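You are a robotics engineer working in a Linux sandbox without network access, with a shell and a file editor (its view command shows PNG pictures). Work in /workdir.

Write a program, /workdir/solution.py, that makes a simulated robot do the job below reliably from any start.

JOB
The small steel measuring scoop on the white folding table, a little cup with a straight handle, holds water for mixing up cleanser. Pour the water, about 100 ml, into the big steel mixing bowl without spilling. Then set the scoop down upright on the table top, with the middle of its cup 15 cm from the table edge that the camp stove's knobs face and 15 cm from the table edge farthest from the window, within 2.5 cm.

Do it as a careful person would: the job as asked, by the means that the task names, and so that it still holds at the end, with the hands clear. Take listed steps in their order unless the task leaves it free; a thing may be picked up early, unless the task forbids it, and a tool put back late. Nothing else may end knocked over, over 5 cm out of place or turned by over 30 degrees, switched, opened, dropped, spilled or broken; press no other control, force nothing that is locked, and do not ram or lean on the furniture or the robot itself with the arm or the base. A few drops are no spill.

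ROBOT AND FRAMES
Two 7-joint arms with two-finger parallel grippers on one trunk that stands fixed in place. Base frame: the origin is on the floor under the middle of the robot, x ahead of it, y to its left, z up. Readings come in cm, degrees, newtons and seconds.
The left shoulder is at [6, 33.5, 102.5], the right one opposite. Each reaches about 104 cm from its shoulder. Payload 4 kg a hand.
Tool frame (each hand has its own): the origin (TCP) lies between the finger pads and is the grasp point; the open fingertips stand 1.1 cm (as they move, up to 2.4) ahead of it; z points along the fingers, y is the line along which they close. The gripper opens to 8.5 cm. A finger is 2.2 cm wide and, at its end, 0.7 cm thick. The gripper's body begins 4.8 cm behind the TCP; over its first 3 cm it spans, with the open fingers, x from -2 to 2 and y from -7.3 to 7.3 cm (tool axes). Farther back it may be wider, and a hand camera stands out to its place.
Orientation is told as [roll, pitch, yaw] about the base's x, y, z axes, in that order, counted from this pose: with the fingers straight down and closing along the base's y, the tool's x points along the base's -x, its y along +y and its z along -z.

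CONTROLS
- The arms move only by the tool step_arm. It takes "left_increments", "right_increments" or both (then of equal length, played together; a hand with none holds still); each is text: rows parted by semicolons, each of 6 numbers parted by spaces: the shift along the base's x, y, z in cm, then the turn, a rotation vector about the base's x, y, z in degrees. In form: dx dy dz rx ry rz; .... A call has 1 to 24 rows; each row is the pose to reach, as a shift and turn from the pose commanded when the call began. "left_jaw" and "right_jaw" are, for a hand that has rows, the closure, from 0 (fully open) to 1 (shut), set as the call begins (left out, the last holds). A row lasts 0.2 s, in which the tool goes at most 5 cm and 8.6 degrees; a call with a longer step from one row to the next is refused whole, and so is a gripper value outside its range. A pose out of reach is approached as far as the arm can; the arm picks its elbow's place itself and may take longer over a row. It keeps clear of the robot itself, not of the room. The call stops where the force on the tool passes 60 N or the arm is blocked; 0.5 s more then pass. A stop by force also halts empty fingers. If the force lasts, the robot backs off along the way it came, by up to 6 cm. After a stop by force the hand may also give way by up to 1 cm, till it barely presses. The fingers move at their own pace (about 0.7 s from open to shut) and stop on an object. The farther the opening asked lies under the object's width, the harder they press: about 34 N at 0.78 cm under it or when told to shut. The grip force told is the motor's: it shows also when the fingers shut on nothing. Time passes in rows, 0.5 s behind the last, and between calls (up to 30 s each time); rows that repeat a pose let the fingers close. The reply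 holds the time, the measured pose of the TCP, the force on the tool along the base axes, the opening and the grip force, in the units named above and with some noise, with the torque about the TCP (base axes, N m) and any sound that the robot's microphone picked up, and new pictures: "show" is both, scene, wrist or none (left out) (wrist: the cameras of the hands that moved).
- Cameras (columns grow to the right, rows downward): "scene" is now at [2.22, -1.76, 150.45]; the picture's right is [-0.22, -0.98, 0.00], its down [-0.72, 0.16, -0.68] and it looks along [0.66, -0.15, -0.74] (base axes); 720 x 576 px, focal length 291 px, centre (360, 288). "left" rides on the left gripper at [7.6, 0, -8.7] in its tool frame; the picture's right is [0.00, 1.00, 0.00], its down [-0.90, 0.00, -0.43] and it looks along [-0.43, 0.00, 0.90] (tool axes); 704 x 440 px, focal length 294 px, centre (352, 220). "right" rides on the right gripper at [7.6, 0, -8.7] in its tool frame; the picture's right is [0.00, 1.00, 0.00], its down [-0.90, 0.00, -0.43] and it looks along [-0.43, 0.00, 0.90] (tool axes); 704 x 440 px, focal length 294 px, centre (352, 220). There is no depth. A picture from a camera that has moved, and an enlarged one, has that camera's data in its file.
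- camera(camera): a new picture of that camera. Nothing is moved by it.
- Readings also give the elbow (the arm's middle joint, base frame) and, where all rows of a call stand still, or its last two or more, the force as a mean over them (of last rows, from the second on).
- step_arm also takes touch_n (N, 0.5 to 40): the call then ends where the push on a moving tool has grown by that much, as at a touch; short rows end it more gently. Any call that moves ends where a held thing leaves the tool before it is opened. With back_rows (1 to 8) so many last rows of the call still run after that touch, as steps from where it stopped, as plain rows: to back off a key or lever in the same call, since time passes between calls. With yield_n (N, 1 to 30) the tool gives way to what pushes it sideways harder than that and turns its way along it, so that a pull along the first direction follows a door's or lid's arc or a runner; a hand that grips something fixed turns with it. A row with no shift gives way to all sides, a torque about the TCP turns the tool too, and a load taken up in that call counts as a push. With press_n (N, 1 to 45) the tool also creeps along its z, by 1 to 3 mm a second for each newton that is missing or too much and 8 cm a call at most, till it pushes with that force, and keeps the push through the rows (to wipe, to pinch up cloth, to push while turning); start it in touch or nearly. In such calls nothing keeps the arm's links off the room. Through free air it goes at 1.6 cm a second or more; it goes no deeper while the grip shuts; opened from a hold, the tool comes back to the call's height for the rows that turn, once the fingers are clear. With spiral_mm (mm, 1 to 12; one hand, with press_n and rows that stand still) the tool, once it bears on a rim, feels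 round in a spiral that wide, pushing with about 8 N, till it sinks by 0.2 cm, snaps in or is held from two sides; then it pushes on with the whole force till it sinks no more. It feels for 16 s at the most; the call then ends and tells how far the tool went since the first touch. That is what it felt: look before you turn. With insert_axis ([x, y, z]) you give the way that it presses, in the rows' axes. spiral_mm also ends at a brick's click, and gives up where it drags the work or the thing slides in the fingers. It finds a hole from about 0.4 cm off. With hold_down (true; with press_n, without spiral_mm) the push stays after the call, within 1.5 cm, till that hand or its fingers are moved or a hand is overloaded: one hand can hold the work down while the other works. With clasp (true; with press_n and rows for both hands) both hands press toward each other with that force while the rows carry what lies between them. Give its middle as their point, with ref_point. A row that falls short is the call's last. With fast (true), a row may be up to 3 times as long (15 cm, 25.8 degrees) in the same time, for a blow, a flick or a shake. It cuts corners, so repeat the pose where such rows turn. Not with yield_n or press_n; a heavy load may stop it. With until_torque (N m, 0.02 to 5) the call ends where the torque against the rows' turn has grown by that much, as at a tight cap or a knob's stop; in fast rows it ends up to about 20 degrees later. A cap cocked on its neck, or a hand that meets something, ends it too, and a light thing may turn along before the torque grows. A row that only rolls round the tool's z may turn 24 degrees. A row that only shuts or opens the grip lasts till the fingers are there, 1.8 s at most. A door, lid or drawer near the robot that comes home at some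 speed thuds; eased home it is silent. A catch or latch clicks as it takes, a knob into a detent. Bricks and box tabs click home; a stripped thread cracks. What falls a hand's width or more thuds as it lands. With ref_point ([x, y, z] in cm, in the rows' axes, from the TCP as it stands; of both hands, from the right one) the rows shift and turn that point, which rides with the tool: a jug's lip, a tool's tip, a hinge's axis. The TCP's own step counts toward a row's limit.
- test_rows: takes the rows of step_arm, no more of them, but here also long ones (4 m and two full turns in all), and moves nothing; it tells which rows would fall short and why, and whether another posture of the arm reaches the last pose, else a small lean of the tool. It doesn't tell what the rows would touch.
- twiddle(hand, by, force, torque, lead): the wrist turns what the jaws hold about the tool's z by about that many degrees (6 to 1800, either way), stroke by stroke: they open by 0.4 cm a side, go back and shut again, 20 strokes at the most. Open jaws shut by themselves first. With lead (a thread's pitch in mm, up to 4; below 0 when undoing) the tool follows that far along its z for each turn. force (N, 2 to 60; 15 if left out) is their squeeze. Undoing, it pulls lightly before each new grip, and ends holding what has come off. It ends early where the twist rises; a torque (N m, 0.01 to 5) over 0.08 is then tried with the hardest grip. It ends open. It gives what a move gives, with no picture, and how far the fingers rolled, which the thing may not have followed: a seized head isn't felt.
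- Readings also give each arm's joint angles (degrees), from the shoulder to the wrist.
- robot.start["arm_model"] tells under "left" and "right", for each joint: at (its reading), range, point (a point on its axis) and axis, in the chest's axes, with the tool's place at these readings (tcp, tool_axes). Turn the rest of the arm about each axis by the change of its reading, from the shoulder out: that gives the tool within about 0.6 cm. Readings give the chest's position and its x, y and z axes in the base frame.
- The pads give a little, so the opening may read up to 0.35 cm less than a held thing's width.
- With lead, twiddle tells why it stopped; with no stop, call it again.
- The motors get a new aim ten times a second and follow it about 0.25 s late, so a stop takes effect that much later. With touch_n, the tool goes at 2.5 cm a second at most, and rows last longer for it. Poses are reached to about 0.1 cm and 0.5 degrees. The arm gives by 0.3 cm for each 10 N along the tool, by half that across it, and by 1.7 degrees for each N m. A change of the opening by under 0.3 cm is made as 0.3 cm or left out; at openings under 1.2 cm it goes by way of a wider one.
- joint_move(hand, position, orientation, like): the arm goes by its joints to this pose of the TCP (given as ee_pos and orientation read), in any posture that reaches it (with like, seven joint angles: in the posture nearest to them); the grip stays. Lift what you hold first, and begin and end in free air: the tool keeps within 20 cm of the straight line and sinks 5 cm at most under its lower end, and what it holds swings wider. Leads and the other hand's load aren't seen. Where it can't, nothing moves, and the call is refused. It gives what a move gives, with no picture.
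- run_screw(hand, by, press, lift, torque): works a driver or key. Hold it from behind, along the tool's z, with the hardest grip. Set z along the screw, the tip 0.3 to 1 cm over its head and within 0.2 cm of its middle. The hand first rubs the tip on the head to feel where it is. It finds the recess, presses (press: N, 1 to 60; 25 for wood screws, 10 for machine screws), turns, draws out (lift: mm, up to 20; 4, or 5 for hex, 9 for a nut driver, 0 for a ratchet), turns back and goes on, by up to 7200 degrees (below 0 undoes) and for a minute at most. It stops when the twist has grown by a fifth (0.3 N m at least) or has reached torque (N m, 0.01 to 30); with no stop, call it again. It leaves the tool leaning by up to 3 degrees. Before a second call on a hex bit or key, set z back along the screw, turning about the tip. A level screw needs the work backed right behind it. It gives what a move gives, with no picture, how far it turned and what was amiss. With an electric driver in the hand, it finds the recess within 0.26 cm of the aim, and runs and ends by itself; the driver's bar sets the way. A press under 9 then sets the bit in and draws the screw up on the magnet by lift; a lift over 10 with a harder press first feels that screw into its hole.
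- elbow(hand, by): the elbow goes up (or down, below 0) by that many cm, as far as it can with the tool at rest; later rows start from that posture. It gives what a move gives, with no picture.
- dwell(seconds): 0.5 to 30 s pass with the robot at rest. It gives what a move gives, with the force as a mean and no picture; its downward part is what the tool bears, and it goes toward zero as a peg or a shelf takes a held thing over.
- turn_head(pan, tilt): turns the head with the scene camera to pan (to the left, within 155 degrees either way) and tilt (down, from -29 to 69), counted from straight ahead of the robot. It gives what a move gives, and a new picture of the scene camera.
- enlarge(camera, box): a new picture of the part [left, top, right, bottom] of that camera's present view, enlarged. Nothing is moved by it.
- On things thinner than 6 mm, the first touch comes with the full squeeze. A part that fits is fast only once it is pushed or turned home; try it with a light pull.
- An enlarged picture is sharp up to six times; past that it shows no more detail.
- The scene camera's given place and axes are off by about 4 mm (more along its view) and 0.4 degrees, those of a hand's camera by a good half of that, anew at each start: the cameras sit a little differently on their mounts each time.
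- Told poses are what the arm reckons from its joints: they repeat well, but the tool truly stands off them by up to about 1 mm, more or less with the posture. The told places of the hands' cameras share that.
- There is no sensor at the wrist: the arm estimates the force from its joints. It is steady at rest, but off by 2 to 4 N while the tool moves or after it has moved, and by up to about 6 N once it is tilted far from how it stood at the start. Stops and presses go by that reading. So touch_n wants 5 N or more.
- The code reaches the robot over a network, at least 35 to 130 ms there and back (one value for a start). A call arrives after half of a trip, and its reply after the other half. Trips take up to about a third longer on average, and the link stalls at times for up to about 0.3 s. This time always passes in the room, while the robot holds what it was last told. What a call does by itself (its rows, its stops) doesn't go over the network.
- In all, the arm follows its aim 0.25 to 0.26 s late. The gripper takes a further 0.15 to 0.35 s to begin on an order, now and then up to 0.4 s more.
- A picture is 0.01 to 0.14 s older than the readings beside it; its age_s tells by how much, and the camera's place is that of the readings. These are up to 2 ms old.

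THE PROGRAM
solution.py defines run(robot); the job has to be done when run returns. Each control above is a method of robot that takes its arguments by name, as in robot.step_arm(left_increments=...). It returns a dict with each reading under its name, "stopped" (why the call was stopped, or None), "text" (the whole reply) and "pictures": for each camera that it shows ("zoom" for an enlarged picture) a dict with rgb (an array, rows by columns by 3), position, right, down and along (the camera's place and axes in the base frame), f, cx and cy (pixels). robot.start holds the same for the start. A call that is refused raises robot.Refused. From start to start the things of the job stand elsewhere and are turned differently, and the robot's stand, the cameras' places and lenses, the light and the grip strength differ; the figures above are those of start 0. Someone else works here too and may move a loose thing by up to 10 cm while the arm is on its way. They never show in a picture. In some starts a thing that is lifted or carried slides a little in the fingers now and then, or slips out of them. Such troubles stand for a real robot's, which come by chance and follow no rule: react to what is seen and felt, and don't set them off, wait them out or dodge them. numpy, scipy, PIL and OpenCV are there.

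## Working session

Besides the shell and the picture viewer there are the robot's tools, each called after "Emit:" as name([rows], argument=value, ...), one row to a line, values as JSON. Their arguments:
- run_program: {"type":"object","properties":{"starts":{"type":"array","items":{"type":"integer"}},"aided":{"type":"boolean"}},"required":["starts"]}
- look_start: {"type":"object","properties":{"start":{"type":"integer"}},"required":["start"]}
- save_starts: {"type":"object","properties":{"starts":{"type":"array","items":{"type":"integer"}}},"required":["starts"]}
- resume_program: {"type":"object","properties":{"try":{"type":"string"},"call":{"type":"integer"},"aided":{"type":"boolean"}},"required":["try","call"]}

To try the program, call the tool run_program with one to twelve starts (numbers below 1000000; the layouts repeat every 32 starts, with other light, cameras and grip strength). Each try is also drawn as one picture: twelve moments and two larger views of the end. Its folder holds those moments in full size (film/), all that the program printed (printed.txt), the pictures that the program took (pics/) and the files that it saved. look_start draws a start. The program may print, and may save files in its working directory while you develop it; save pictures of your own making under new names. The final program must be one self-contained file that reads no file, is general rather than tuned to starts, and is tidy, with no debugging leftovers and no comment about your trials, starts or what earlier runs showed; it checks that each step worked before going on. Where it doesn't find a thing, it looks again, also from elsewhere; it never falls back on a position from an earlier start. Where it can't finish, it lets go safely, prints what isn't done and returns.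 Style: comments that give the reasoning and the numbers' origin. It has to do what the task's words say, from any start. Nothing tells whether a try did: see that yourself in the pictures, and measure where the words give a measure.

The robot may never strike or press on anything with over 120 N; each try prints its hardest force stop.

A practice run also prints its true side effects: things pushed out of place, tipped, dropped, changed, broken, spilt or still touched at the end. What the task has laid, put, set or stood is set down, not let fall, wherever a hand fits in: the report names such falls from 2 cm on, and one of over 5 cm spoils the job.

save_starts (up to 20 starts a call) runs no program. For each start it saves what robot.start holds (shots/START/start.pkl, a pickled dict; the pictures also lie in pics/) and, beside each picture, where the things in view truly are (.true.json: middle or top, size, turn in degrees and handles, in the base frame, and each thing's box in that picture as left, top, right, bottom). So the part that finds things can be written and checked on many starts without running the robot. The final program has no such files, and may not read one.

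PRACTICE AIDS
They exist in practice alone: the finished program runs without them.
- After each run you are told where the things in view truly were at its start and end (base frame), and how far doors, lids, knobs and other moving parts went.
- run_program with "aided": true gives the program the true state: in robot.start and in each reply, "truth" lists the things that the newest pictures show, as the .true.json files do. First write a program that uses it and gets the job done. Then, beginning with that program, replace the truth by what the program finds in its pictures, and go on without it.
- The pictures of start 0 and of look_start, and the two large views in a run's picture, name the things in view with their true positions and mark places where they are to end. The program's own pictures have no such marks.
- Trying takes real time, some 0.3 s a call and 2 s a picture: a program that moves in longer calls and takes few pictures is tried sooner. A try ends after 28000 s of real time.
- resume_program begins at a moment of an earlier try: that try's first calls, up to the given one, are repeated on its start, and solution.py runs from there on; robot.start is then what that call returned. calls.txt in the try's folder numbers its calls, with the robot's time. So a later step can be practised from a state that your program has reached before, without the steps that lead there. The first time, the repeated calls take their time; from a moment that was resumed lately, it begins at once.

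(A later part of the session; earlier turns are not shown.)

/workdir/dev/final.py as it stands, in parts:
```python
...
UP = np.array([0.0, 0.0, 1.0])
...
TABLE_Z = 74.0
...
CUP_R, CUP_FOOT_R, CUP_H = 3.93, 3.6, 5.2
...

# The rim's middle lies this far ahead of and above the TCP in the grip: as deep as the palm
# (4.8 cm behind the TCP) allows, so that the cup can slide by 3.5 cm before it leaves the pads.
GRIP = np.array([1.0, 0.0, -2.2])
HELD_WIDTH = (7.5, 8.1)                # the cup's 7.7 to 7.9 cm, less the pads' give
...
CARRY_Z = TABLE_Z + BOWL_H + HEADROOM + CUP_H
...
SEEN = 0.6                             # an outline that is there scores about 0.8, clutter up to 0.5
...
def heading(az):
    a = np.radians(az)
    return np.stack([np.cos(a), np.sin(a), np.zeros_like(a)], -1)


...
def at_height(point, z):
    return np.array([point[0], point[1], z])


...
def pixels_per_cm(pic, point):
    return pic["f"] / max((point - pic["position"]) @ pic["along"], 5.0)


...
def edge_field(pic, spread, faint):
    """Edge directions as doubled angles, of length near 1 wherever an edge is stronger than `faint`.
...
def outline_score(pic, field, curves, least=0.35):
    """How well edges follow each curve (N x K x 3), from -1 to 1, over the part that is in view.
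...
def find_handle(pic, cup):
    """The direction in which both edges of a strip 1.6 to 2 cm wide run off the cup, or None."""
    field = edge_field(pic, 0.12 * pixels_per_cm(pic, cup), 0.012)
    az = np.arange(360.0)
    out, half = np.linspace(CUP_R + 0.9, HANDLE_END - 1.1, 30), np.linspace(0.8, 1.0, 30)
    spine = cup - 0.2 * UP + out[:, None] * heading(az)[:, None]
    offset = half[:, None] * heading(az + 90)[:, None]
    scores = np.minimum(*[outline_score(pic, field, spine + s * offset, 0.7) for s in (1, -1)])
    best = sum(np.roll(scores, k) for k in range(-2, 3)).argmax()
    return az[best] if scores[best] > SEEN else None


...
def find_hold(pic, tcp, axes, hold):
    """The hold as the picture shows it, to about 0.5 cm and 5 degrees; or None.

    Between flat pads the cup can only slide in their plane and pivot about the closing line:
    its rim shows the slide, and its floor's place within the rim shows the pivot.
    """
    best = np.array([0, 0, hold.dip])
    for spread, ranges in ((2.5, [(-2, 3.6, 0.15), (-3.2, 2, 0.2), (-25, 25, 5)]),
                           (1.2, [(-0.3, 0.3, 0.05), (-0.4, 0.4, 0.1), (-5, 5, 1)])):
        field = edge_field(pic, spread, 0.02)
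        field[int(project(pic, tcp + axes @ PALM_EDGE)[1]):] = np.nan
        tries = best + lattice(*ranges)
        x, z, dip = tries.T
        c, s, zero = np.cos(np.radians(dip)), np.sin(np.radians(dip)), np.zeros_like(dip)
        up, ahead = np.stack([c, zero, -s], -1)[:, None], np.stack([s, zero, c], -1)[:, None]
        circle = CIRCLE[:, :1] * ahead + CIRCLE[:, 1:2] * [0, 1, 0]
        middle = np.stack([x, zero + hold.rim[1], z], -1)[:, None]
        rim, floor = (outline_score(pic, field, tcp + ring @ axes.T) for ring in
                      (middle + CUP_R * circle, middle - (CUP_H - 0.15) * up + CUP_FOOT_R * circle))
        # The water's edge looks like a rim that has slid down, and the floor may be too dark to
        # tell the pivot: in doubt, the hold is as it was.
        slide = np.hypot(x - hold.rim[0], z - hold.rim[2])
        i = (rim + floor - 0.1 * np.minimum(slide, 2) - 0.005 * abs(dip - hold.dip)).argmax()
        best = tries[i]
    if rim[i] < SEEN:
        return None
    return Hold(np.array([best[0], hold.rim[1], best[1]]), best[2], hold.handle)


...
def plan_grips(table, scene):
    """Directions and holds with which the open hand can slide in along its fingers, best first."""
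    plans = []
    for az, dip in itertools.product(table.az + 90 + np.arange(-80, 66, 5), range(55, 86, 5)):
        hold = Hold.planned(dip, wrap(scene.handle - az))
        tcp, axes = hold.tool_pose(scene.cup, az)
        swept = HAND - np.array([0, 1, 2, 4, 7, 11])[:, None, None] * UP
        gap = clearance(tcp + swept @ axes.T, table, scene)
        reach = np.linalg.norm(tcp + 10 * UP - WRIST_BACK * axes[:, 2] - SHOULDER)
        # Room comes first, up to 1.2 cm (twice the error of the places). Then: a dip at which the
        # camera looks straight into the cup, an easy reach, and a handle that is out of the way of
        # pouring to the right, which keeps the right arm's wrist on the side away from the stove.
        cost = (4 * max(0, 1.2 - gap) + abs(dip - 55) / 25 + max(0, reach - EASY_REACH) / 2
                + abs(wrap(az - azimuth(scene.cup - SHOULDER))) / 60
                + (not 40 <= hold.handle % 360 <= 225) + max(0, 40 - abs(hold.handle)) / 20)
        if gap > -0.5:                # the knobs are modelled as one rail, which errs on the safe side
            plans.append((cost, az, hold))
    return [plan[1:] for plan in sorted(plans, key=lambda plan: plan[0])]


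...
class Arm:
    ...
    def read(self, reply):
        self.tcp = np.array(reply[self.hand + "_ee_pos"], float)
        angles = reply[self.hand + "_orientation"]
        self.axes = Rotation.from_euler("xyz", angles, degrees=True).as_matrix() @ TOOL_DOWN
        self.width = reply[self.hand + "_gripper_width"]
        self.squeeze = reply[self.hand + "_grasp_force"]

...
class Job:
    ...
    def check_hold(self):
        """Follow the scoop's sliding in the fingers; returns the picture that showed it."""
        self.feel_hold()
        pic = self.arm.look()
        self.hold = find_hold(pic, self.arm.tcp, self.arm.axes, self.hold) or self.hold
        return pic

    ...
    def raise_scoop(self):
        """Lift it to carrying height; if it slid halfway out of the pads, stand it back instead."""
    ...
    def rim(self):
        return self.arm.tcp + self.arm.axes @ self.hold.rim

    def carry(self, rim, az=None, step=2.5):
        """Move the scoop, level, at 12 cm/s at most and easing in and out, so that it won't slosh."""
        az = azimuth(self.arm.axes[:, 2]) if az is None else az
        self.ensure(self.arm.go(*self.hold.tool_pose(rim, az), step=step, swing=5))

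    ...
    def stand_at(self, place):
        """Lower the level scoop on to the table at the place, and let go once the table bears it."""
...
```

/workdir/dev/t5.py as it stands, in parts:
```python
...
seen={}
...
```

```bash
cd /workdir; sed -n 640,960p dev/final.py
```

```text
    def survey(self, views=(36, 22, 50, 12)):
        """Find the bowl and the scoop, looking from one place after another along the table."""
        bowl = None
        for along in views:
            if not self.arm.is_at(*self.overlook(self.table, along)):
                self.go_overlook(self.table, along)
            pic = self.arm.look()
            hidden = self.hidden(pic)
            seen = find_bowl(pic, self.table, hidden)
            bowl = bowl if seen is None else seen
            if bowl is None:
                continue
            for near in cup_candidates(pic, self.table, bowl, hidden):
                close = self.arm.look_closer(pic, near, HANDLE_END + 1.5)
                # From aside the cup's floor may pass for its rim, up to 3 cm off.
                cup = find_cup(close, near, 3.5, self.hidden(close))
                handle = None if cup is None else find_handle(close, cup)
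                if handle is not None:
                    self.scene = Scene(cup, handle, bowl)
                    return
        raise Trouble("the bowl was not found" if bowl is None else "no upright scoop was found")

    def tighten(self):
        """Close on the cup, no farther than it takes to press with 14 N, seven times its weight.

        Fingers that are told to shut would snap after a slipping cup and flick it over.
        """
        for width in (7.4, 7.1, 6.8):
            if self.arm.squeeze < 14 and width < self.arm.width - 0.2:
                self.arm.open_to(width)

    def feel_hold(self):
        """A slack grip may only mean that the tapered cup has crept up, so close a little first."""
        if self.arm.squeeze < 7:
            self.tighten()
        if self.arm.squeeze < 7:
            raise Dropped

    def check_hold(self):
        """Follow the scoop's sliding in the fingers; returns the picture that showed it."""
        self.feel_hold()
        pic = self.arm.look()
        self.hold = find_hold(pic, self.arm.tcp, self.arm.axes, self.hold) or self.hold
        return pic

    # -- taking the scoop

    def choose_grip(self):
        for az, hold in plan_grips(self.table, self.scene)[:25]:
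            tcp, axes = hold.tool_pose(self.scene.cup, az)
            way = [tcp + 6 * UP - 9 * axes[:, 2], tcp, tcp + (CARRY_Z - self.scene.cup[2]) * UP]
            if self.arm.reaches([(point, axes) for point in way]):
                return az, hold
        raise Trouble("there is no room or reach for the hand at the scoop")

    def cup_if_unmoved(self, pic):
        """The cup's place as this picture shows it; None if the cup or the bowl has been moved."""
        hidden = self.hidden(pic)
        cup, bowl = find_cup(pic, self.scene.cup, 1.5, hidden), find_bowl(pic, self.table, hidden)
        return cup if bowl is None or level_distance(bowl, self.scene.bowl) < 2.5 else None

    def slide_in(self):
        """Bring the open fingers round the cup. False if things are not where the survey saw them."""
        az, hold = self.choose_grip()
        tcp, axes = hold.tool_pose(self.scene.cup, az)
        # Someone may move things meanwhile, so look from above, and again from 5.5 cm short of the
        # grip, where the fingertips are about to pass the rim.
        above, short = 6 * UP - 9 * axes[:, 2], -5.5 * axes[:, 2]
        for stand_off, step in ((above, 4.0), (short, 2.0)):
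            if not self.arm.go(tcp + stand_off, axes, step):
                return False
            pic = self.arm.look()
            cup = self.cup_if_unmoved(pic)
            if cup is None:
                return False
            offset = finger_offset(pic, self.arm.tcp, self.arm.axes)
            tcp = hold.tool_pose(cup - offset * axes[:, 1], az)[0]
        hold = replace(hold, rim=hold.rim + [0, offset, 0])
        if self.arm.go(tcp + short, axes) and self.arm.go(tcp, axes, step=0.8, touch_n=8):
            seen = find_hold(self.arm.look(), self.arm.tcp, self.arm.axes, hold)
            if seen is not None and np.linalg.norm(seen.rim - hold.rim) < 1.5:
                self.hold = seen
                return True
        self.back_out()
        return False

    def pick_up(self):
        """Take the scoop and lift it just off the table."""
        for _ in range(5):
            if self.slide_in():
                self.tighten()
                if HELD_WIDTH[0] < self.arm.width < HELD_WIDTH[1]:
                    self.check_hold()
                    self.carry(self.rim() + 1.5 * UP, step=0.6)
                    self.check_hold()
                    return
                self.let_go()
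            self.survey()
        raise Trouble("the fingers could not be brought round the scoop")

    def raise_scoop(self):
        """Lift it to carrying height; if it slid halfway out of the pads, stand it back instead."""
        before, low = self.hold, self.rim()
        self.carry(at_height(low, CARRY_Z), step=0.8)
        self.check_hold()
        if np.linalg.norm(self.hold.rim - before.rim) < 1.7 and abs(self.hold.dip - before.dip) < 18:
            return True
        self.stand_at(low)
        return False

    # -- carrying and pouring

    def rim(self):
        return self.arm.tcp + self.arm.axes @ self.hold.rim

    def carry(self, rim, az=None, step=2.5):
        """Move the scoop, level, at 12 cm/s at most and easing in and out, so that it won't slosh."""
        az = azimuth(self.arm.axes[:, 2]) if az is None else az
        self.ensure(self.arm.go(*self.hold.tool_pose(rim, az), step=step, swing=5))

    def ensure(self, arrived):
        if not arrived:
            self.arm.wait(0.5)        # if the scoop is just falling out, let the fingers show it
        self.feel_hold()
        if not arrived:
            raise Trouble("the arm was stopped on its way with the scoop")

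    def go_over_bowl(self):
        """Carry the scoop over the bowl, as it stands now; returns the picture taken there."""
        rise = 0
        for _ in range(6):
            az = azimuth(self.scene.bowl - SHOULDER)
            # Short of the middle by so much that the camera sees the bowl's floor beyond the scoop.
            short = np.interp(self.hold.dip, [40, 55, 70], [14, 8, 4]) + rise / 2
            self.carry(at_height(self.scene.bowl, CARRY_Z + rise) - short * heading(az), az)
            pic = self.check_hold()
            bowl = find_bowl(pic, self.table, self.hidden(pic))
            if bowl is None:
                rise = min(rise + 10, 20)
                continue
            stayed = level_distance(bowl, self.scene.bowl) < 2.5
            self.scene.bowl = bowl
            if stayed and rise == 0:
                return pic
            rise = 0
        raise Trouble("the bowl was not found under the scoop")

    def plan_pour(self):
        """The spot and the lip to pour by: the bowl's middle if the arm reaches, else nearer by."""
        side = -1 if 0 <= self.hold.handle % 360 <= 225 else 1      # away from the handle
        toward_robot = -heading(azimuth(self.scene.bowl - SHOULDER))
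        for short, lip_az in itertools.product((1.5, 3.5, 5.5), (45 * side, 58 * side)):
            spot = self.scene.bowl + short * toward_robot      # still well over the bowl's floor
            if self.arm.reaches(pour_poses(self.hold, spot, lip_az, np.linspace(0, FULL_TIP, 19))):
                return spot, lip_az
        raise Trouble("the arm cannot tip the scoop over the bowl")

    def pour(self):
        pic = self.go_over_bowl()
        dry = bowl_tint(pic, self.scene.bowl, self.hidden(pic))
        over_bowl = self.arm.tcp, self.arm.axes
        spot, lip_az = self.plan_pour()
        # The half-filled cup holds its water up to about 35 degrees; from 20 on, tip at 7.5 degrees
        # a second, for a thin stream.
        tips = np.r_[np.arange(0, 20, 3.0), np.arange(20, FULL_TIP + 1, 1.5)]
        poses = pour_poses(self.hold, spot, lip_az, tips)
        self.ensure(self.arm.go(*poses[0], step=1.5, swing=4))
        self.arm.play(poses[1:])
        self.arm.wait(1.5)
        self.check_hold()
        mouth = self.arm.axes @ tool_axes(0, self.hold.dip)[2]
        self.tipped = mouth[2] < 0
        # Come back the same way from wherever the arm got to, and only then judge the pour.
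        reached = np.argmin([np.linalg.norm(turn_between(self.arm.axes, axes)) for _, axes in poses])
        self.arm.go(*poses[reached])
        self.ensure(self.arm.play(poses[reached::-2]) and self.arm.go(*over_bowl, step=1.5))
        pic = self.check_hold()
        self.water_seen |= bowl_tint(pic, self.scene.bowl, self.hidden(pic)) - dry > 0.035

    # -- putting it down

    def back_out(self):
        """Draw the open fingers back along their length, the way that passes the handle."""
        self.arm.go(self.arm.tcp - 9 * self.arm.axes[:, 2], step=1.5)

    def let_go(self):
        self.arm.open_to(FULL_OPENING)
        self.hold = None
        self.back_out()

    def stand_at(self, place):
        """Lower the level scoop on to the table at the place, and let go once the table bears it."""
        for height in (4.0, 1.5):
            self.carry(at_height(place, TABLE_Z + CUP_H + height), step=2.0)
            self.check_hold()
        # The fingertips would meet the table with the TCP 1.7 cm up, so the cup must touch before.
        # The force reading wavers in motion: a stop counts where the hold says the foot is down,
        # or where a second try gets no lower.
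        for _ in range(6):
            before = self.arm.tcp[2]
            self.arm.go(at_height(self.arm.tcp, TABLE_Z + 1.7), step=0.3, touch_n=6)
            self.feel_hold()
            if self.rim()[2] < TABLE_Z + CUP_H + 0.8 or before - self.arm.tcp[2] < 0.3:
                break
        self.let_go()

    def set_down(self):
        goal = self.table.point(GOAL, GOAL)
        if self.rim()[2] > CARRY_Z - 4:
            self.carry(at_height(goal, CARRY_Z), azimuth(goal - SHOULDER), step=3.5)
            self.check_hold()
        self.stand_at(goal)

    # -- the whole

    def do_round(self):
        """Pick the scoop up and do what is left. True if that ended with setting it on its spot."""
        self.pick_up()
        # The empty scoop is only shifted if it is near its spot already; else it must clear the bowl.
        near = self.tipped and level_distance(self.rim(), self.table.point(GOAL, GOAL)) < 8
        if not near and not self.raise_scoop():
            return False
        for _ in range(2):
            if not self.tipped:
                self.pour()
        self.set_down()
        return True

    def work(self):
        self.park_left_arm()
        self.find_table()
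        self.survey()
        for _ in range(8):
            try:
                set_down = self.do_round()
            except Dropped:
                set_down = False
                self.falls += 1
                self.let_go()
            self.survey(views=(30, 18, 45))
            place = self.table.place_of(self.scene.cup)
            self.placed = set_down and np.linalg.norm(place - GOAL) < GOAL_SLACK
            if self.tipped and self.placed:
                print(f"The scoop stands {place[1]:.1f} cm from the knobs' edge "
                      f"and {place[0]:.1f} cm from the edge farthest from the window.")
                return
        raise Trouble("eight rounds were not enough")

    def give_up(self):
        """Stand the scoop on the table if it is still held, and lift the hand clear."""
        try:
            if self.hold is not None:
                self.set_down()
        except Trouble:
            self.stand_at(self.rim())
        except Dropped:
            self.let_go()
        if self.table is not None:
            self.go_overlook(self.table, 30)

    def report(self):
        if self.falls:
            print(f"The scoop slipped out of the fingers {self.falls} time(s); water may have been spilt.")
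        if not self.tipped:
            print("Not done: the scoop has not been emptied into the bowl.")
        elif not self.water_seen:
            print("The scoop was emptied over the bowl, but the water could not be seen in it.")
        else:
            print("The water is in the bowl.")
        if not self.placed:
            print("Not done: the scoop was not seen standing on its spot.")


def run(robot):
    job = Job(robot)
    try:
        job.work()
    except (Trouble, robot.Refused) as why:
        print("Stopped:", why)
        try:
            job.give_up()
        except (Trouble, Dropped, robot.Refused):
            print("Not done: the hand could not be brought clear.")
    job.report()
```

```bash
cd /workdir; cat dev/hd3.py; echo ------; cat dev/hn2.py; echo ------; cat dev/t5.py; echo ------; cat dev/wrap.py; echo -----; cat dev/an.py
```

```text
import sys,pickle,time; sys.path.insert(0,'dev')
import numpy as np, final as F
from multiprocessing import Pool
D=pickle.load(open('dev/hd2.pkl','rb'))
def one(s):
    h=F.Hold(**s['hold']); out=[]
    for it in s['items']:
        g=F.find_hold(it['pic'],*it['pose'],h); h=g or h
        err=np.array([h.rim[0],h.rim[2],h.dip])-it['true']
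        out.append((s['run'],it['i'],it['tag'].split('/')[-2][:8],g is None,err,it['true']))
    return out
if __name__=='__main__':
    t=time.time()
    with Pool(2) as p: R=sum(p.map(one,D),[])
    E=np.array([r[4] for r in R]); d=np.hypot(E[:,0],E[:,1])
    print('n',len(R),'none',sum(r[3] for r in R),'pos pct',np.round(np.percentile(d,[50,90,99,100]),2),'dip pct',np.round(np.percentile(abs(E[:,2]),[50,90,99,100]),1),'t',round(time.time()-t))
    for r,x in zip(R,d):
        if r[3] or x>0.9 or abs(r[4][2])>9: print(*r[:4],'err',np.round(r[4],1),'true',np.round(r[5],1))
------
# false cups: 2nd/3rd candidates in every overlook picture, judged in a (synthetically) enlarged picture
import sys,pickle,glob; sys.path.insert(0,'dev')
import numpy as np, cv2
from final import *
from lg import load
from per import tool_pose,truecup
from multiprocessing import Pool
def fh(pic,cup,spread,faint,shifts):
    field = edge_field(pic, spread * pixels_per_cm(pic, cup), faint)
    az = np.arange(360.0)
    out, half = np.linspace(CUP_R + 0.9, HANDLE_END - 1.1, 30), np.linspace(0.8, 1.0, 30)
    spine = cup - 0.2 * UP + out[:, None] * heading(az)[:, None]
    across=heading(az + 90)[:, None]
    scores=np.max([np.minimum(*[outline_score(pic, field, spine + (sh+s*half[:,None]) * across, 0.7) for s in (1, -1)]) for sh in shifts],0)
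    best = sum(np.roll(scores, k) for k in range(-2, 3)).argmax()
    return round(float(scores[best]),2)
def zoom(pic,point,reach):
    size=np.array(pic['rgb'].shape[1::-1]); half=size/2*min(1,2*reach*pixels_per_cm(pic,point)/size[1]); m=np.clip(project(pic,point),half,size-half)
    l,t,r,b=[int(x) for x in (*(m-half),*(m+half))]; k=704/(r-l)
    return {**pic,'rgb':cv2.resize(pic['rgb'][t:b,l:r],None,fx=k,fy=k,interpolation=cv2.INTER_CUBIC),'f':pic['f']*k,'cx':(pic['cx']-l)*k,'cy':(pic['cy']-t)*k}
def one(r):
    L=load(r[5:]); last=None; out=[]
    for i,e in enumerate(L):
        if e.get('right_ee_pos'): last=e
        if e['name']=='camera' and e['tag'].endswith('survey'):
            pic=e['pics']['right']; T=Table(**e['state']['table']); p,R=tool_pose(last); hide=lambda z:covered(z,*[p+FINGERS[FINGERS[:,1]*s>0]@R.T for s in(1,-1)])
            bowl=find_bowl(pic,T,hide(pic))
            if bowl is None: continue
            for k,near in enumerate(cup_candidates(pic,T,bowl,hide(pic))):
                if level_distance(near,truecup(e))<4: continue
                z=zoom(pic,near,13.9); c=find_cup(z,near,3.5,hide(z))
                if c is not None: out.append((r[5:],i,k,np.round(T.place_of(c)).tolist(),fh(z,c,0.12,0.012,[0]),fh(z,c,0.08,0.006,[-.2,0,.2])))
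    return out
if __name__=='__main__':
    with Pool(2) as p: O=sum(p.map(one,sorted(glob.glob('runs/019*')+glob.glob('runs/021*'))),[])
    print(len(O)); [print(o) for o in sorted(O,key=lambda o:-o[-1])[:14]]
------
import sys,glob,pickle,numpy as np; sys.path.insert(0,'dev')
import final as F
seen={}
for r in sorted(glob.glob('runs/0[12][19]_*')+glob.glob('runs/009_*')):
    try: L=pickle.load(open(r+'/log.pkl','rb'))
    except Exception: continue
    n=int(r.split('start')[1])%32
    S=[e['state'] for e in L if (e.get('state') or {}).get('scene')]
    if S: seen[n]=S[0]
def gap(table,scene,az,hold):
    tcp,axes=hold.tool_pose(scene.cup,az); swept=F.HAND-np.array([0,1,2,4,7,11])[:,None,None]*F.UP
    return F.clearance(tcp+swept@axes.T,table,scene)
if len(sys.argv)>1: F.GRIP=np.array([float(sys.argv[1]),0,float(sys.argv[2])])
for n in sorted(seen):
    t=F.Table(**seen[n]['table']); sc=F.Scene(**{k:seen[n]['scene'][k] for k in('cup','handle','bowl')})
    P=F.plan_grips(t,sc); out=''
    for name,sel in (('best',P),('A',[p for p in P if p[1].handle%360<120]),('B',[p for p in P if 120<=p[1].handle%360<=225])):
        out+=f' | {name} '+(f'az {sel[0][0]:.0f} dip {sel[0][1].dip} h {sel[0][1].handle:.0f} gap {gap(t,sc,*sel[0]):.1f}' if sel else '-')
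    print(n,np.round(t.place_of(sc.cup)),np.round(t.place_of(sc.bowl)),out)
------

# ---- dev only
import pickle, inspect
class Rec:
    def __init__(s,robot):
        s.r=robot; s.start=robot.start; s.Refused=robot.Refused; s.log=[]; s.T={}; s.note('start',robot.start,{})
    def note(s,name,rep,kw):
        t=rep.get('truth') or []
        if isinstance(t,dict): t=t.get('things',t)
        for x in t: s.T[x['name']]=x
        e={k:v for k,v in rep.items() if k not in('pictures','truth','text')}
        e['pics']={k:{**v,'rgb':cv2.imencode('.png',v['rgb'])[1]} for k,v in rep.get('pictures',{}).items()}
        e['T']={k:s.T.get(k) for k in ('measuring cup','steel mixing bowl','glass pot lid','left burner knob')}; e['seen']=[x['name'] for x in t]; e['name']=name; e['text']=rep.get('text')
        fr=[f for f in inspect.stack(0) if isinstance(f.frame.f_locals.get('self'),Job)]
        e['tag']='/'.join(f.function for f in fr[::-1] if f.function!='work'); e['kw']={k:v for k,v in kw.items() if 'incr' not in k}
        if fr:
            j=fr[0].frame.f_locals['self']; e['state']={k:(dict(vars(getattr(j,k))) if getattr(j,k) is not None else None) for k in ('table','scene','hold')}
        s.log.append(e)
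    def __getattr__(s,name):
        def f(**kw):
            try: rep=getattr(s.r,name)(**kw)
            except s.Refused as why:
                s.note(name,{'stopped':'REFUSED '+str(why)},kw); raise
            s.note(name,rep,kw); return rep
        return f
_run=run
def run(robot):
    r=Rec(robot)
    try: _run(r)
    finally: pickle.dump(r.log,open('log.pkl','wb'))
-----
import sys,glob,pickle,numpy as np; sys.path.insert(0,'dev')
from per import tool_pose,heading,UP,wrap
def cupc(k): return np.array(k['centre'])+4.3*heading(k['yaw']-180)
def an(run,verbose=False):
    L=pickle.load(open(run+'/log.pkl','rb')); last=None; prev={}; ev=[]; h0=None; worst=(0,0)
    for i,e in enumerate(L):
        if e.get('right_ee_pos'): last=e
        c,b=e['T']['measuring cup'],e['T']['steel mixing bowl']; p,R=tool_pose(last)
        held=(e.get('state') or {}).get('hold') and 7<last['right_gripper_width']<8.2
        if e.get('stopped') and not (e['tag'].endswith('stand_at') and 'left the' not in e['stopped']): ev.append(f"{i} {e['tag']} STOP {e['stopped'][:90]}")
        if e.get('text') and ('out of reach' in e['text'] or 'fall short' in e['text']): ev.append(f"{i} {e['tag']} "+[l for l in e['text'].split('\n') if 'short' in l][0][:130])
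        if e.get('text') and 'sound' in e['text']: ev.append(f"{i} {e['tag']} "+[l for l in e['text'].split('\n') if 'sound' in l][0][:100])
        for n,k in (('cup',c),('bowl',b)):
            if k and n in prev and not(n=='cup' and held) and np.linalg.norm(np.array(k['centre'])-prev[n]['centre'])>(0.5 if n=='cup' else 0.3):
                ev.append(f"{i} {e['tag']} t{last['t']} {n} moved {prev[n]['centre']} {prev[n]['yaw']} -> {k['centre']} {k['yaw']} tcp {np.round(p)}")
            if k: prev[n]=k
        if c and held:
            ih=R.T@(np.array(c['centre'])-p)
            if h0 is None: h0=ih
            worst=max(worst,(round(float(np.linalg.norm(ih-h0)),1),c['tilt'] if 'pour' not in e['tag'] else -1))
        else: h0=None
        if verbose:
            H=(e.get('state') or {}).get('hold')
            print(i,e['name'][:6],e['tag'],last['t'],np.round(p,1),'w',last['right_gripper_width'],c and (c['centre'],c['tilt'],c['foot_top_z'][0]),H and (np.round(H['rim'],1).tolist(),int(H['dip'])),(e.get('stopped') or '')[:30])
    s=''
    K=[e['T']['left burner knob'] for e in L if e['T']['left burner knob']]
    if K and c:
        goal=np.array(K[0]['centre'])-[68.3,19,0]+[49.5,14.2,0]; s='goal err %.1f tilt %s'%(np.linalg.norm((cupc(c)-goal)[:2]),c['tilt'])
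    H=[e['state']['hold'] for e in L if (e.get('state') or {}).get('hold')]
    print(run[5:],'t',last['t'],s,'slide',worst,'grip',H and (int(H[0]['dip']),int(H[0]['handle'])),'|',open(run+'/printed.txt').read().replace('\n',' ').replace('The scoop stands','').replace("cm from the knobs' edge and",'').replace('cm from the edge farthest from the window.','')[:200])
    for x in ev: print('    ',x)
if __name__=='__main__':
    for r in sorted(glob.glob('runs/'+sys.argv[1]+'*')): an(r,len(sys.argv)>2)
```

```bash
cd /workdir; cp dev/final.py dev/final_027.py; python3 - <<'EOF'
import re
p='dev/final.py'; s=open(p).read()
def rep(a,b):
    global s
    assert s.count(a)==1,(s.count(a),a)
    s=s.replace(a,b)

rep('''# The rim's middle lies this far ahead of and above the TCP in the grip: as deep as the palm
# (4.8 cm behind the TCP) allows, so that the cup can slide by 3.5 cm before it leaves the pads.
''','''# The rim's middle in the tool frame. Here the rim bears on the pads' rear corner and the fingertips
# curl on to the wall: two contacts a finger, so the cup cannot swing. Any deeper, its taper would
# squeeze it out over the pads' edge. It clears the palm and can slide 3.5 cm before it is lost.
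''')

rep('''        # Room comes first, up to 1.2 cm (twice the error of the places). Then: a dip at which the
        # camera looks straight into the cup, an easy reach, and a handle that is out of the way of
        # pouring to the right, which keeps the right arm's wrist on the side away from the stove.
        cost = (4 * max(0, 1.2 - gap) + abs(dip - 55) / 25 +''','''        # Room comes first, up to 1.2 cm (twice the error of the places). Then: a dip at which the
        # camera looks straight down, an easy reach, and a handle that is out of the way of pouring
        # to the right, which keeps the right arm's wrist on the side away from the stove.
        cost = (4 * max(0, 1.2 - gap) + abs(dip - 65) / 25 +''')

rep('''    """The hold as the picture shows it, to about 0.5 cm and 5 degrees; or None.
''','''    """The hold as the picture shows it, to about 0.5 cm and 5 degrees.
''')
rep('''((2.5, [(-2, 3.6, 0.15), (-3.2, 2, 0.2), (-25, 25, 5)]),''','''((1.5, [(-2, 3.6, 0.15), (-3.4, 2, 0.2), (-25, 25, 5)]),''')
rep('''        field = edge_field(pic, spread, 0.02)
''','''        field = edge_field(pic, spread, 0.035)
''')
rep('''        # The water's edge looks like a rim that has slid down, and the floor may be too dark to
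        # tell the pivot: in doubt, the hold is as it was.
        slide = np.hypot(x - hold.rim[0], z - hold.rim[2])
        i = (rim + floor - 0.1 * np.minimum(slide, 2) - 0.005 * abs(dip - hold.dip)).argmax()
        best = tries[i]
    if rim[i] < SEEN:
        return None
    return''','''        # The floor lies in shade and under water, so it counts half. A tie goes to the old hold.
        slide = np.hypot(x - hold.rim[0], z - hold.rim[2])
        change = 0.02 * np.minimum(slide, 2) + 0.002 * abs(dip - hold.dip)
        best = tries[(rim + 0.5 * floor - change).argmax()]
    return''')
rep('''self.arm.axes, self.hold) or self.hold''','''self.arm.axes, self.hold)''')
rep('''if seen is not None and np.linalg.norm(seen.rim - hold.rim) < 1.5:''','''if np.linalg.norm(seen.rim - hold.rim) < 1.5:''')

rep('''    field = edge_field(pic, 0.12 * pixels_per_cm(pic, cup), 0.012)
''','''    field = edge_field(pic, 0.08 * pixels_per_cm(pic, cup), 0.006)
''')
rep('''    offset = half[:, None] * heading(az + 90)[:, None]
    scores = np.minimum(*[outline_score(pic, field, spine + s * offset, 0.7) for s in (1, -1)])
    best = sum(np.roll(scores, k) for k in range(-2, 3)).argmax()
    return az[best] if scores[best] > SEEN else None
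''','''    aside = heading(az + 90)[:, None]
    scores = np.max([np.minimum(*[outline_score(pic, field, spine + (shift + edge[:, None]) * aside, 0.7)
                                  for edge in (half, -half)])
                     for shift in (-0.2, 0, 0.2)], 0)      # the cup's place is no surer than that
    best = sum(np.roll(scores, k) for k in range(-2, 3)).argmax()
    # Steel against the bowl's steel scores only 0.5; a round thing with no handle stays under 0.3.
    return az[best] if scores[best] > 0.45 else None
''')

rep('''        """Take the scoop and lift it just off the table."""''','''        """Close the fingers on the standing scoop, looking for it anew after each miss."""''')
rep('''                    self.check_hold()
                    self.carry(self.rim() + 1.5 * UP, step=0.6)
                    self.check_hold()
                    return
''','''                    self.check_hold()
                    return
''')
a=s.index('    def raise_scoop(self):'); b=s.index('    # -- carrying and pouring')
s=s[:a]+'''    def lift(self, over_bowl):
        """Lift it just off the table, then over the bowl's height if asked, checking at each stage.

        If it has used up half its room to slide, it is stood back for a new grip and False is
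        returned. While it is low that is cheap, so less is put up with.
        """
        first, low = self.hold, self.rim()
        stages = [(low[2] + 1.5, 1.0), (CARRY_Z, 1.7)]
        for z, limit in stages if over_bowl else stages[:1]:
            self.carry(at_height(low, z), step=0.7)
            self.check_hold()
            if np.linalg.norm(self.hold.rim - first.rim) > limit or abs(self.hold.dip - first.dip) > 18:
                self.stand_at(low)
                return False
        return True

'''+s[b:]
rep('''        if not near and not self.raise_scoop():
''','''        if not self.lift(over_bowl=not near):
''')
rep('''            self.carry(at_height(place, TABLE_Z + CUP_H + height), step=2.0)
''','''            self.carry(at_height(place, min(self.rim()[2], TABLE_Z + CUP_H + height)), step=2.0)
''')
open(p,'w').write(s)
EOF
python3 dev/t5.py; python3 dev/hd3.py
```

```text
0 [38. 16.] [61. 11.]  | best az -20 dip 65 h 155 gap 1.5 | A az 85 dip 65 h 50 gap 1.2 | B az -20 dip 65 h 155 gap 1.5
1 [28. 23.] [58. 16.]  | best az 85 dip 60 h 50 gap 1.2 | A az 85 dip 60 h 50 gap 1.2 | B az -15 dip 65 h 150 gap 1.0
2 [17.  8.] [54. 14.]  | best az 85 dip 65 h 50 gap 1.3 | A az 85 dip 65 h 50 gap 1.3 | B az -20 dip 65 h 155 gap 1.5
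3 [24. 14.] [61. 11.]  | best az 85 dip 65 h 50 gap 1.3 | A az 85 dip 65 h 50 gap 1.3 | B az -20 dip 65 h 155 gap 1.5
4 [24. 12.] [53. 11.]  | best az 85 dip 65 h 50 gap 1.3 | A az 85 dip 65 h 50 gap 1.3 | B az -20 dip 65 h 155 gap 1.5
5 [16.  8.] [50. 12.]  | best az 85 dip 65 h 50 gap 1.3 | A az 85 dip 65 h 50 gap 1.3 | B az -20 dip 65 h 155 gap 1.5
6 [34. 12.] [57. 13.]  | best az -20 dip 65 h 154 gap 1.4 | A az 90 dip 85 h 44 gap 1.3 | B az -20 dip 65 h 154 gap 1.4
7 [41.  4.] [60. 12.]  | best az -20 dip 65 h 154 gap 1.4 | A az 30 dip 60 h 104 gap -0.0 | B az -20 dip 65 h 154 gap 1.4
8 [33. 27.] [62. 12.]  | best az 35 dip 60 h 101 gap -0.0 | A az 35 dip 60 h 101 gap -0.0 | B az 15 dip 65 h 121 gap -0.3
9 [37. 11.] [60. 15.]  | best az -20 dip 65 h 155 gap 1.5 | A az 105 dip 80 h 30 gap 1.3 | B az -20 dip 65 h 155 gap 1.5
10 [40. 23.] [62. 12.]  | best az -20 dip 65 h 155 gap 1.2 | A az 85 dip 75 h 50 gap 1.4 | B az -20 dip 65 h 155 gap 1.2
11 [22. 16.] [56. 12.]  | best az 85 dip 65 h 50 gap 1.3 | A az 85 dip 65 h 50 gap 1.3 | B az -20 dip 65 h 155 gap 1.4
12 [37. 17.] [60. 12.]  | best az -20 dip 65 h 155 gap 1.5 | A az 85 dip 65 h 50 gap 1.1 | B az -20 dip 65 h 155 gap 1.5
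13 [41.  7.] [61. 12.]  | best az -20 dip 65 h 155 gap 1.5 | A az 30 dip 60 h 105 gap -0.1 | B az -20 dip 65 h 155 gap 1.5
14 [33. 22.] [54. 14.]  | best az -20 dip 65 h 155 gap 1.4 | A az 80 dip 75 h 55 gap 1.1 | B az -20 dip 65 h 155 gap 1.4
15 [38. 16.] [61. 12.]  | best az -15 dip 65 h 151 gap 1.1 | A az 85 dip 65 h 51 gap 1.2 | B az -15 dip 65 h 151 gap 1.1
16 [34. 11.] [61. 12.]  | best az -20 dip 65 h 155 gap 1.4 | A az 85 dip 65 h 50 gap 1.3 | B az -20 dip 65 h 155 gap 1.4
17 [25. 25.] [60. 12.]  | best az 85 dip 60 h 50 gap 1.1 | A az 85 dip 60 h 50 gap 1.1 | B az -5 dip 65 h 140 gap 0.1
18 [13.  7.] [54. 13.]  | best az 85 dip 65 h 50 gap 1.3 | A az 85 dip 65 h 50 gap 1.3 | B az -20 dip 65 h 155 gap 1.5
19 [27. 18.] [61. 12.]  | best az 85 dip 65 h 49 gap 1.3 | A az 85 dip 65 h 49 gap 1.3 | B az -20 dip 65 h 154 gap 1.4
n 584 none 0 pos pct [0.34 0.66 0.93 2.97] dip pct [ 1.2  3.9  7.8 14. ] t 90
019_start38 82 set_down False err [-0.5  0.8 -3.7] true [ 1.2 -2.9 76.7]
019_start39 30 pour False err [-0.5  0.7 -2. ] true [ 1.4 -2.1 65. ]
025_start4 46 pour False err [-0.5  1.  -4.7] true [ 0.4 -1.7 60.7]
025_start4 69 _work False err [  0.2  -0.7 -14. ] true [-0.  -1.9 82. ]
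025_start4 71 stand_at False err [  0.2  -0.9 -13.4] true [-0.  -1.8 81.4]
025_start4 73 stand_at False err [  0.1  -1.  -12.7] true [ 0.  -1.7 80.7]
026_start4 60 go_over_ False err [ 0.1  0.9 -6.2] true [ 1.1 -2.7 56.2]
027_start47 70 pour False err [-0.2  1.1 -4.1] true [-0.1 -1.  82.1]
027_start47 75 pour False err [-0.   0.9 -3.3] true [-0.1 -0.9 81.3]
027_start47 81 stand_at False err [-0.   0.9 -3.2] true [-0.3 -0.9 86.2]
027_start50 41 pick_up False err [-1.5  2.6 -5.1] true [ 1.4 -2.8 67.1]
027_start50 50 go_over_ False err [ -0.1  -0.1 -10.5] true [-0.7  0.7 81.5]
```

```bash
cd /workdir; cat dev/pv.py; python3 dev/an.py 027_start50 v | sed -n 15,60p | cut -c1-220; python3 dev/pv.py /tmp/a.png 027_start50:39,027_start50:41,027_start50:43
```

```text
import sys,pickle,numpy as np,cv2
ims=[]
for a in sys.argv[2:]:
    r,idx=a.split(':'); L=pickle.load(open('runs/'+r+'/log.pkl','rb'))
    for i in map(int,idx.split(',')):
        p=list(L[i]['pics'].values())[0]; im=cv2.imdecode(p['rgb'],1)[:,:,::-1].copy()
        im=cv2.resize(im,(704,440))[40:440,102:602].copy()
        cv2.putText(im,f'{r} {i}',(5,20),0,0.7,(0,255,255),2); ims.append(im)
while len(ims)%3: ims.append(np.zeros_like(ims[0]))
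cv2.imwrite(sys.argv[1],np.vstack([np.hstack(ims[k:k+3]) for k in range(0,len(ims),3)]))
14 step_a _work/pick_up/slide_in 26.7 [48.5  9.8 76.8] w 8.52 ([45.7, 12.7, 76.6], 0, 74.0) None 
15 camera _work/pick_up/slide_in 26.7 [48.5  9.8 76.8] w 8.52 ([45.7, 12.7, 76.6], 0, 74.0) None 
16 step_a _work/pick_up/tighten 28.7 [48.5  9.8 76.8] w 7.72 ([45.7, 12.7, 76.6], 0, 74.0) ([1.3, 0.1, -2.7], 63) 
17 camera _work/pick_up/check_hold 28.7 [48.5  9.8 76.8] w 7.72 ([45.7, 12.7, 76.6], 0, 74.0) ([1.3, 0.1, -2.7], 63) 
18 step_a _work/pick_up/carry 30.7 [48.7  9.7 78.4] w 7.72 ([45.9, 12.7, 78.0], 2, 75.1) ([1.3, 0.1, -2.6], 63) 
19 camera _work/pick_up/check_hold 30.7 [48.7  9.7 78.4] w 7.72 ([45.9, 12.7, 78.0], 2, 75.1) ([1.3, 0.1, -2.6], 63) 
20 step_a _work/raise_scoop/carry 34.3 [48.6  9.8 85.5] w 7.4 ([46.6, 8.6, 76.7], 2, 73.9) ([1.2, 0.1, -2.5], 63) stopped in row 15 (right hand)
21 dwell _work/raise_scoop/carry/ensure 35.4 [48.6  9.8 85.5] w 7.4 ([43.8, 8.8, 76.6], 0, 74.0) ([1.2, 0.1, -2.5], 63) 
22 step_a _work/raise_scoop/carry/ensure/feel_hold/tighten 36.6 [48.6  9.8 85.5] w 7.08 ([43.8, 8.9, 76.6], 0, 74.0) ([1.2, 0.1, -2.5], 63) 
23 step_a _work/raise_scoop/carry/ensure/feel_hold/tighten 37.8 [48.6  9.8 85.5] w 6.8 ([43.8, 8.9, 76.6], 0, 74.0) ([1.2, 0.1, -2.5], 63) 
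24 step_a _work/let_go 39.4 [48.6  9.8 85.5] w 8.48 ([43.8, 8.9, 76.6], 0, 74.0) ([1.2, 0.1, -2.5], 63) 
25 step_a _work/let_go/back_out 42.2 [44.7 11.1 93.6] w 8.48 ([43.8, 8.9, 76.6], 0, 74.0) None 
26 step_a _work/survey/go_overlook 43.6 [44.8 11.2 99. ] w 8.48 ([43.8, 8.9, 76.6], 0, 74.0) None 
27 joint_ _work/survey/go_overlook 49.5 [ 62.1  -9.7 111. ] w 8.48 ([43.8, 8.9, 76.6], 0, 74.0) None 
28 camera _work/survey 49.5 [ 62.1  -9.7 111. ] w 8.48 ([43.8, 8.9, 76.6], 0, 74.0) None 
29 enlarg _work/survey 49.5 [ 62.1  -9.7 111. ] w 8.48 ([43.8, 8.9, 76.6], 0, 74.0) None 
30 test_r _work/pick_up/slide_in/choose_grip 49.5 [ 62.1  -9.7 111. ] w 8.48 ([43.8, 8.9, 76.6], 0, 74.0) None 
31 step_a _work/pick_up/slide_in 53.9 [43.9  6.7 90.9] w 8.48 ([43.8, 8.9, 76.6], 0, 74.0) None 
32 camera _work/pick_up/slide_in 53.9 [43.9  6.7 90.9] w 8.48 ([43.8, 8.9, 76.6], 0, 74.0) None 
33 step_a _work/pick_up/slide_in 56.6 [45.6  7.2 81.8] w 8.48 ([43.8, 8.9, 76.6], 0, 74.0) None 
34 camera _work/pick_up/slide_in 56.6 [45.6  7.2 81.8] w 8.48 ([43.8, 8.9, 76.6], 0, 74.0) None 
35 step_a _work/pick_up/slide_in 58.0 [45.4  7.3 81.8] w 8.48 ([43.8, 8.9, 76.6], 0, 74.0) None 
36 step_a _work/pick_up/slide_in 61.4 [47.7  7.9 76.8] w 8.48 ([43.8, 8.9, 76.6], 0, 74.0) None 
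37 camera _work/pick_up/slide_in 61.4 [47.7  7.9 76.8] w 8.48 ([43.8, 8.9, 76.6], 0, 74.0) None 
38 step_a _work/pick_up/tighten 63.4 [47.6  7.9 76.7] w 7.76 ([43.8, 8.9, 76.6], 0, 74.0) ([1.3, 0.1, -2.6], 62) 
39 camera _work/pick_up/check_hold 63.4 [47.6  7.9 76.7] w 7.76 ([43.8, 8.9, 76.6], 0, 74.0) ([1.3, 0.1, -2.6], 62) 
40 step_a _work/pick_up/carry 65.5 [47.8  8.  78.2] w 7.68 ([43.8, 8.9, 78.3], 6, 74.8) ([1.5, 0.1, -2.7], 61) 
41 camera _work/pick_up/check_hold 65.5 [47.8  8.  78.2] w 7.68 ([43.8, 8.9, 78.3], 6, 74.8) ([1.5, 0.1, -2.7], 61) 
42 step_a _work/raise_scoop/carry 70.0 [47.8  7.9 86. ] w 7.8 ([44.4, 8.6, 81.6], 17, 76.6) ([1.1, 0.1, -2.7], 61) 
43 camera _work/raise_scoop/check_hold 70.0 [47.8  7.9 86. ] w 7.8 ([44.4, 8.6, 81.6], 17, 76.6) ([1.1, 0.1, -2.7], 61) 
44 step_a _work/pour/go_over_bowl/carry 75.8 [ 75.7 -16.8  85.9] w 7.76 ([72.2, -16.0, 81.4], 17, 76.4) ([1.1, 0.1, -2.7], 61) 
45 step_a _work/pour/go_over_bowl/carry 76.6 [ 75.8 -16.9  86. ] w 7.76 ([72.4, -16.0, 81.5], 16, 76.5) ([1.1, 0.1, -2.7], 61) 
46 camera _work/pour/go_over_bowl/check_hold 76.6 [ 75.8 -16.9  86. ] w 7.76 ([72.4, -16.0, 81.5], 16, 76.5) ([1.1, 0.1, -2.7], 61) 
47 step_a _work/pour/go_over_bowl/carry 79.3 [ 70.9 -18.1  96. ] w 7.76 ([67.5, -17.3, 91.4], 16, 86.5) ([1.1, 0.1, -2.7], 61) 
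48 camera _work/pour/go_over_bowl/check_hold 79.3 [ 70.9 -18.1  96. ] w 7.76 ([67.5, -17.3, 91.4], 16, 86.4) ([1.1, 0.1, -2.7], 61) 
49 step_a _work/pour/go_over_bowl/carry 83.2 [ 86.7 -23.6  85.9] w 7.76 ([83.6, -22.4, 81.2], 19, 75.7) ([1.1, 0.1, -2.7], 61) 
50 camera _work/pour/go_over_bowl/check_hold 83.2 [ 86.7 -23.6  85.9] w 7.76 ([83.6, -22.4, 81.2], 20, 75.7) ([1.1, 0.1, -2.7], 61) 
51 test_r _work/pour/plan_pour 83.2 [ 86.7 -23.6  85.9] w 7.76 ([83.6, -22.4, 81.1], 19, 75.7) ([1.1, 0.1, -2.7], 61) 
52 test_r _work/pour/plan_pour 83.2 [ 86.7 -23.6  85.9] w 7.76 ([83.6, -22.4, 81.1], 19, 75.7) ([1.1, 0.1, -2.7], 61) 
53 test_r _work/pour/plan_pour 83.2 [ 86.7 -23.6  85.9] w 7.76 ([83.6, -22.4, 81.1], 19, 75.7) ([1.1, 0.1, -2.7], 61) 
54 test_r _work/pour/plan_pour 83.2 [ 86.7 -23.6  85.9] w 7.76 ([83.6, -22.4, 81.1], 19, 75.7) ([1.1, 0.1, -2.7], 61) 
55 test_r _work/pour/plan_pour 83.2 [ 86.7 -23.6  85.9] w 7.76 ([83.6, -22.4, 81.1], 19, 75.7) ([1.1, 0.1, -2.7], 61) 
56 test_r _work/pour/plan_pour 83.2 [ 86.7 -23.6  85.9] w 7.76 ([83.6, -22.4, 81.1], 19, 75.7) ([1.1, 0.1, -2.7], 61) 
57 step_a _work/pour 85.8 [ 85.8 -20.6  86. ] w 7.76 ([82.6, -19.3, 81.2], 19, 75.9) ([1.1, 0.1, -2.7], 61) 
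58 step_a _work/pour 91.3 [ 87.5 -18.8  87.9] w 7.76 ([84.8, -13.8, 86.7], 34, 79.9) ([1.1, 0.1, -2.7], 61) 
59 step_a _work/pour 96.8 [ 88.9 -20.3  89. ] w 7.76 ([88.4, -15.0, 91.3], 69, 82.0) ([1.1, 0.1, -2.7], 61) Traceback (most recent call last):
  File "/workdir/dev/pv.py", line 4, in <module>
    r,idx=a.split(':'); L=pickle.load(open('runs/'+r+'/log.pkl','rb'))
    ^^^^^
ValueError: too many values to unpack (expected 2)
```

```bash
cd /workdir; python3 dev/pv.py /tmp/a.png 027_start50:39,41,43
```

```text
(no output)
```

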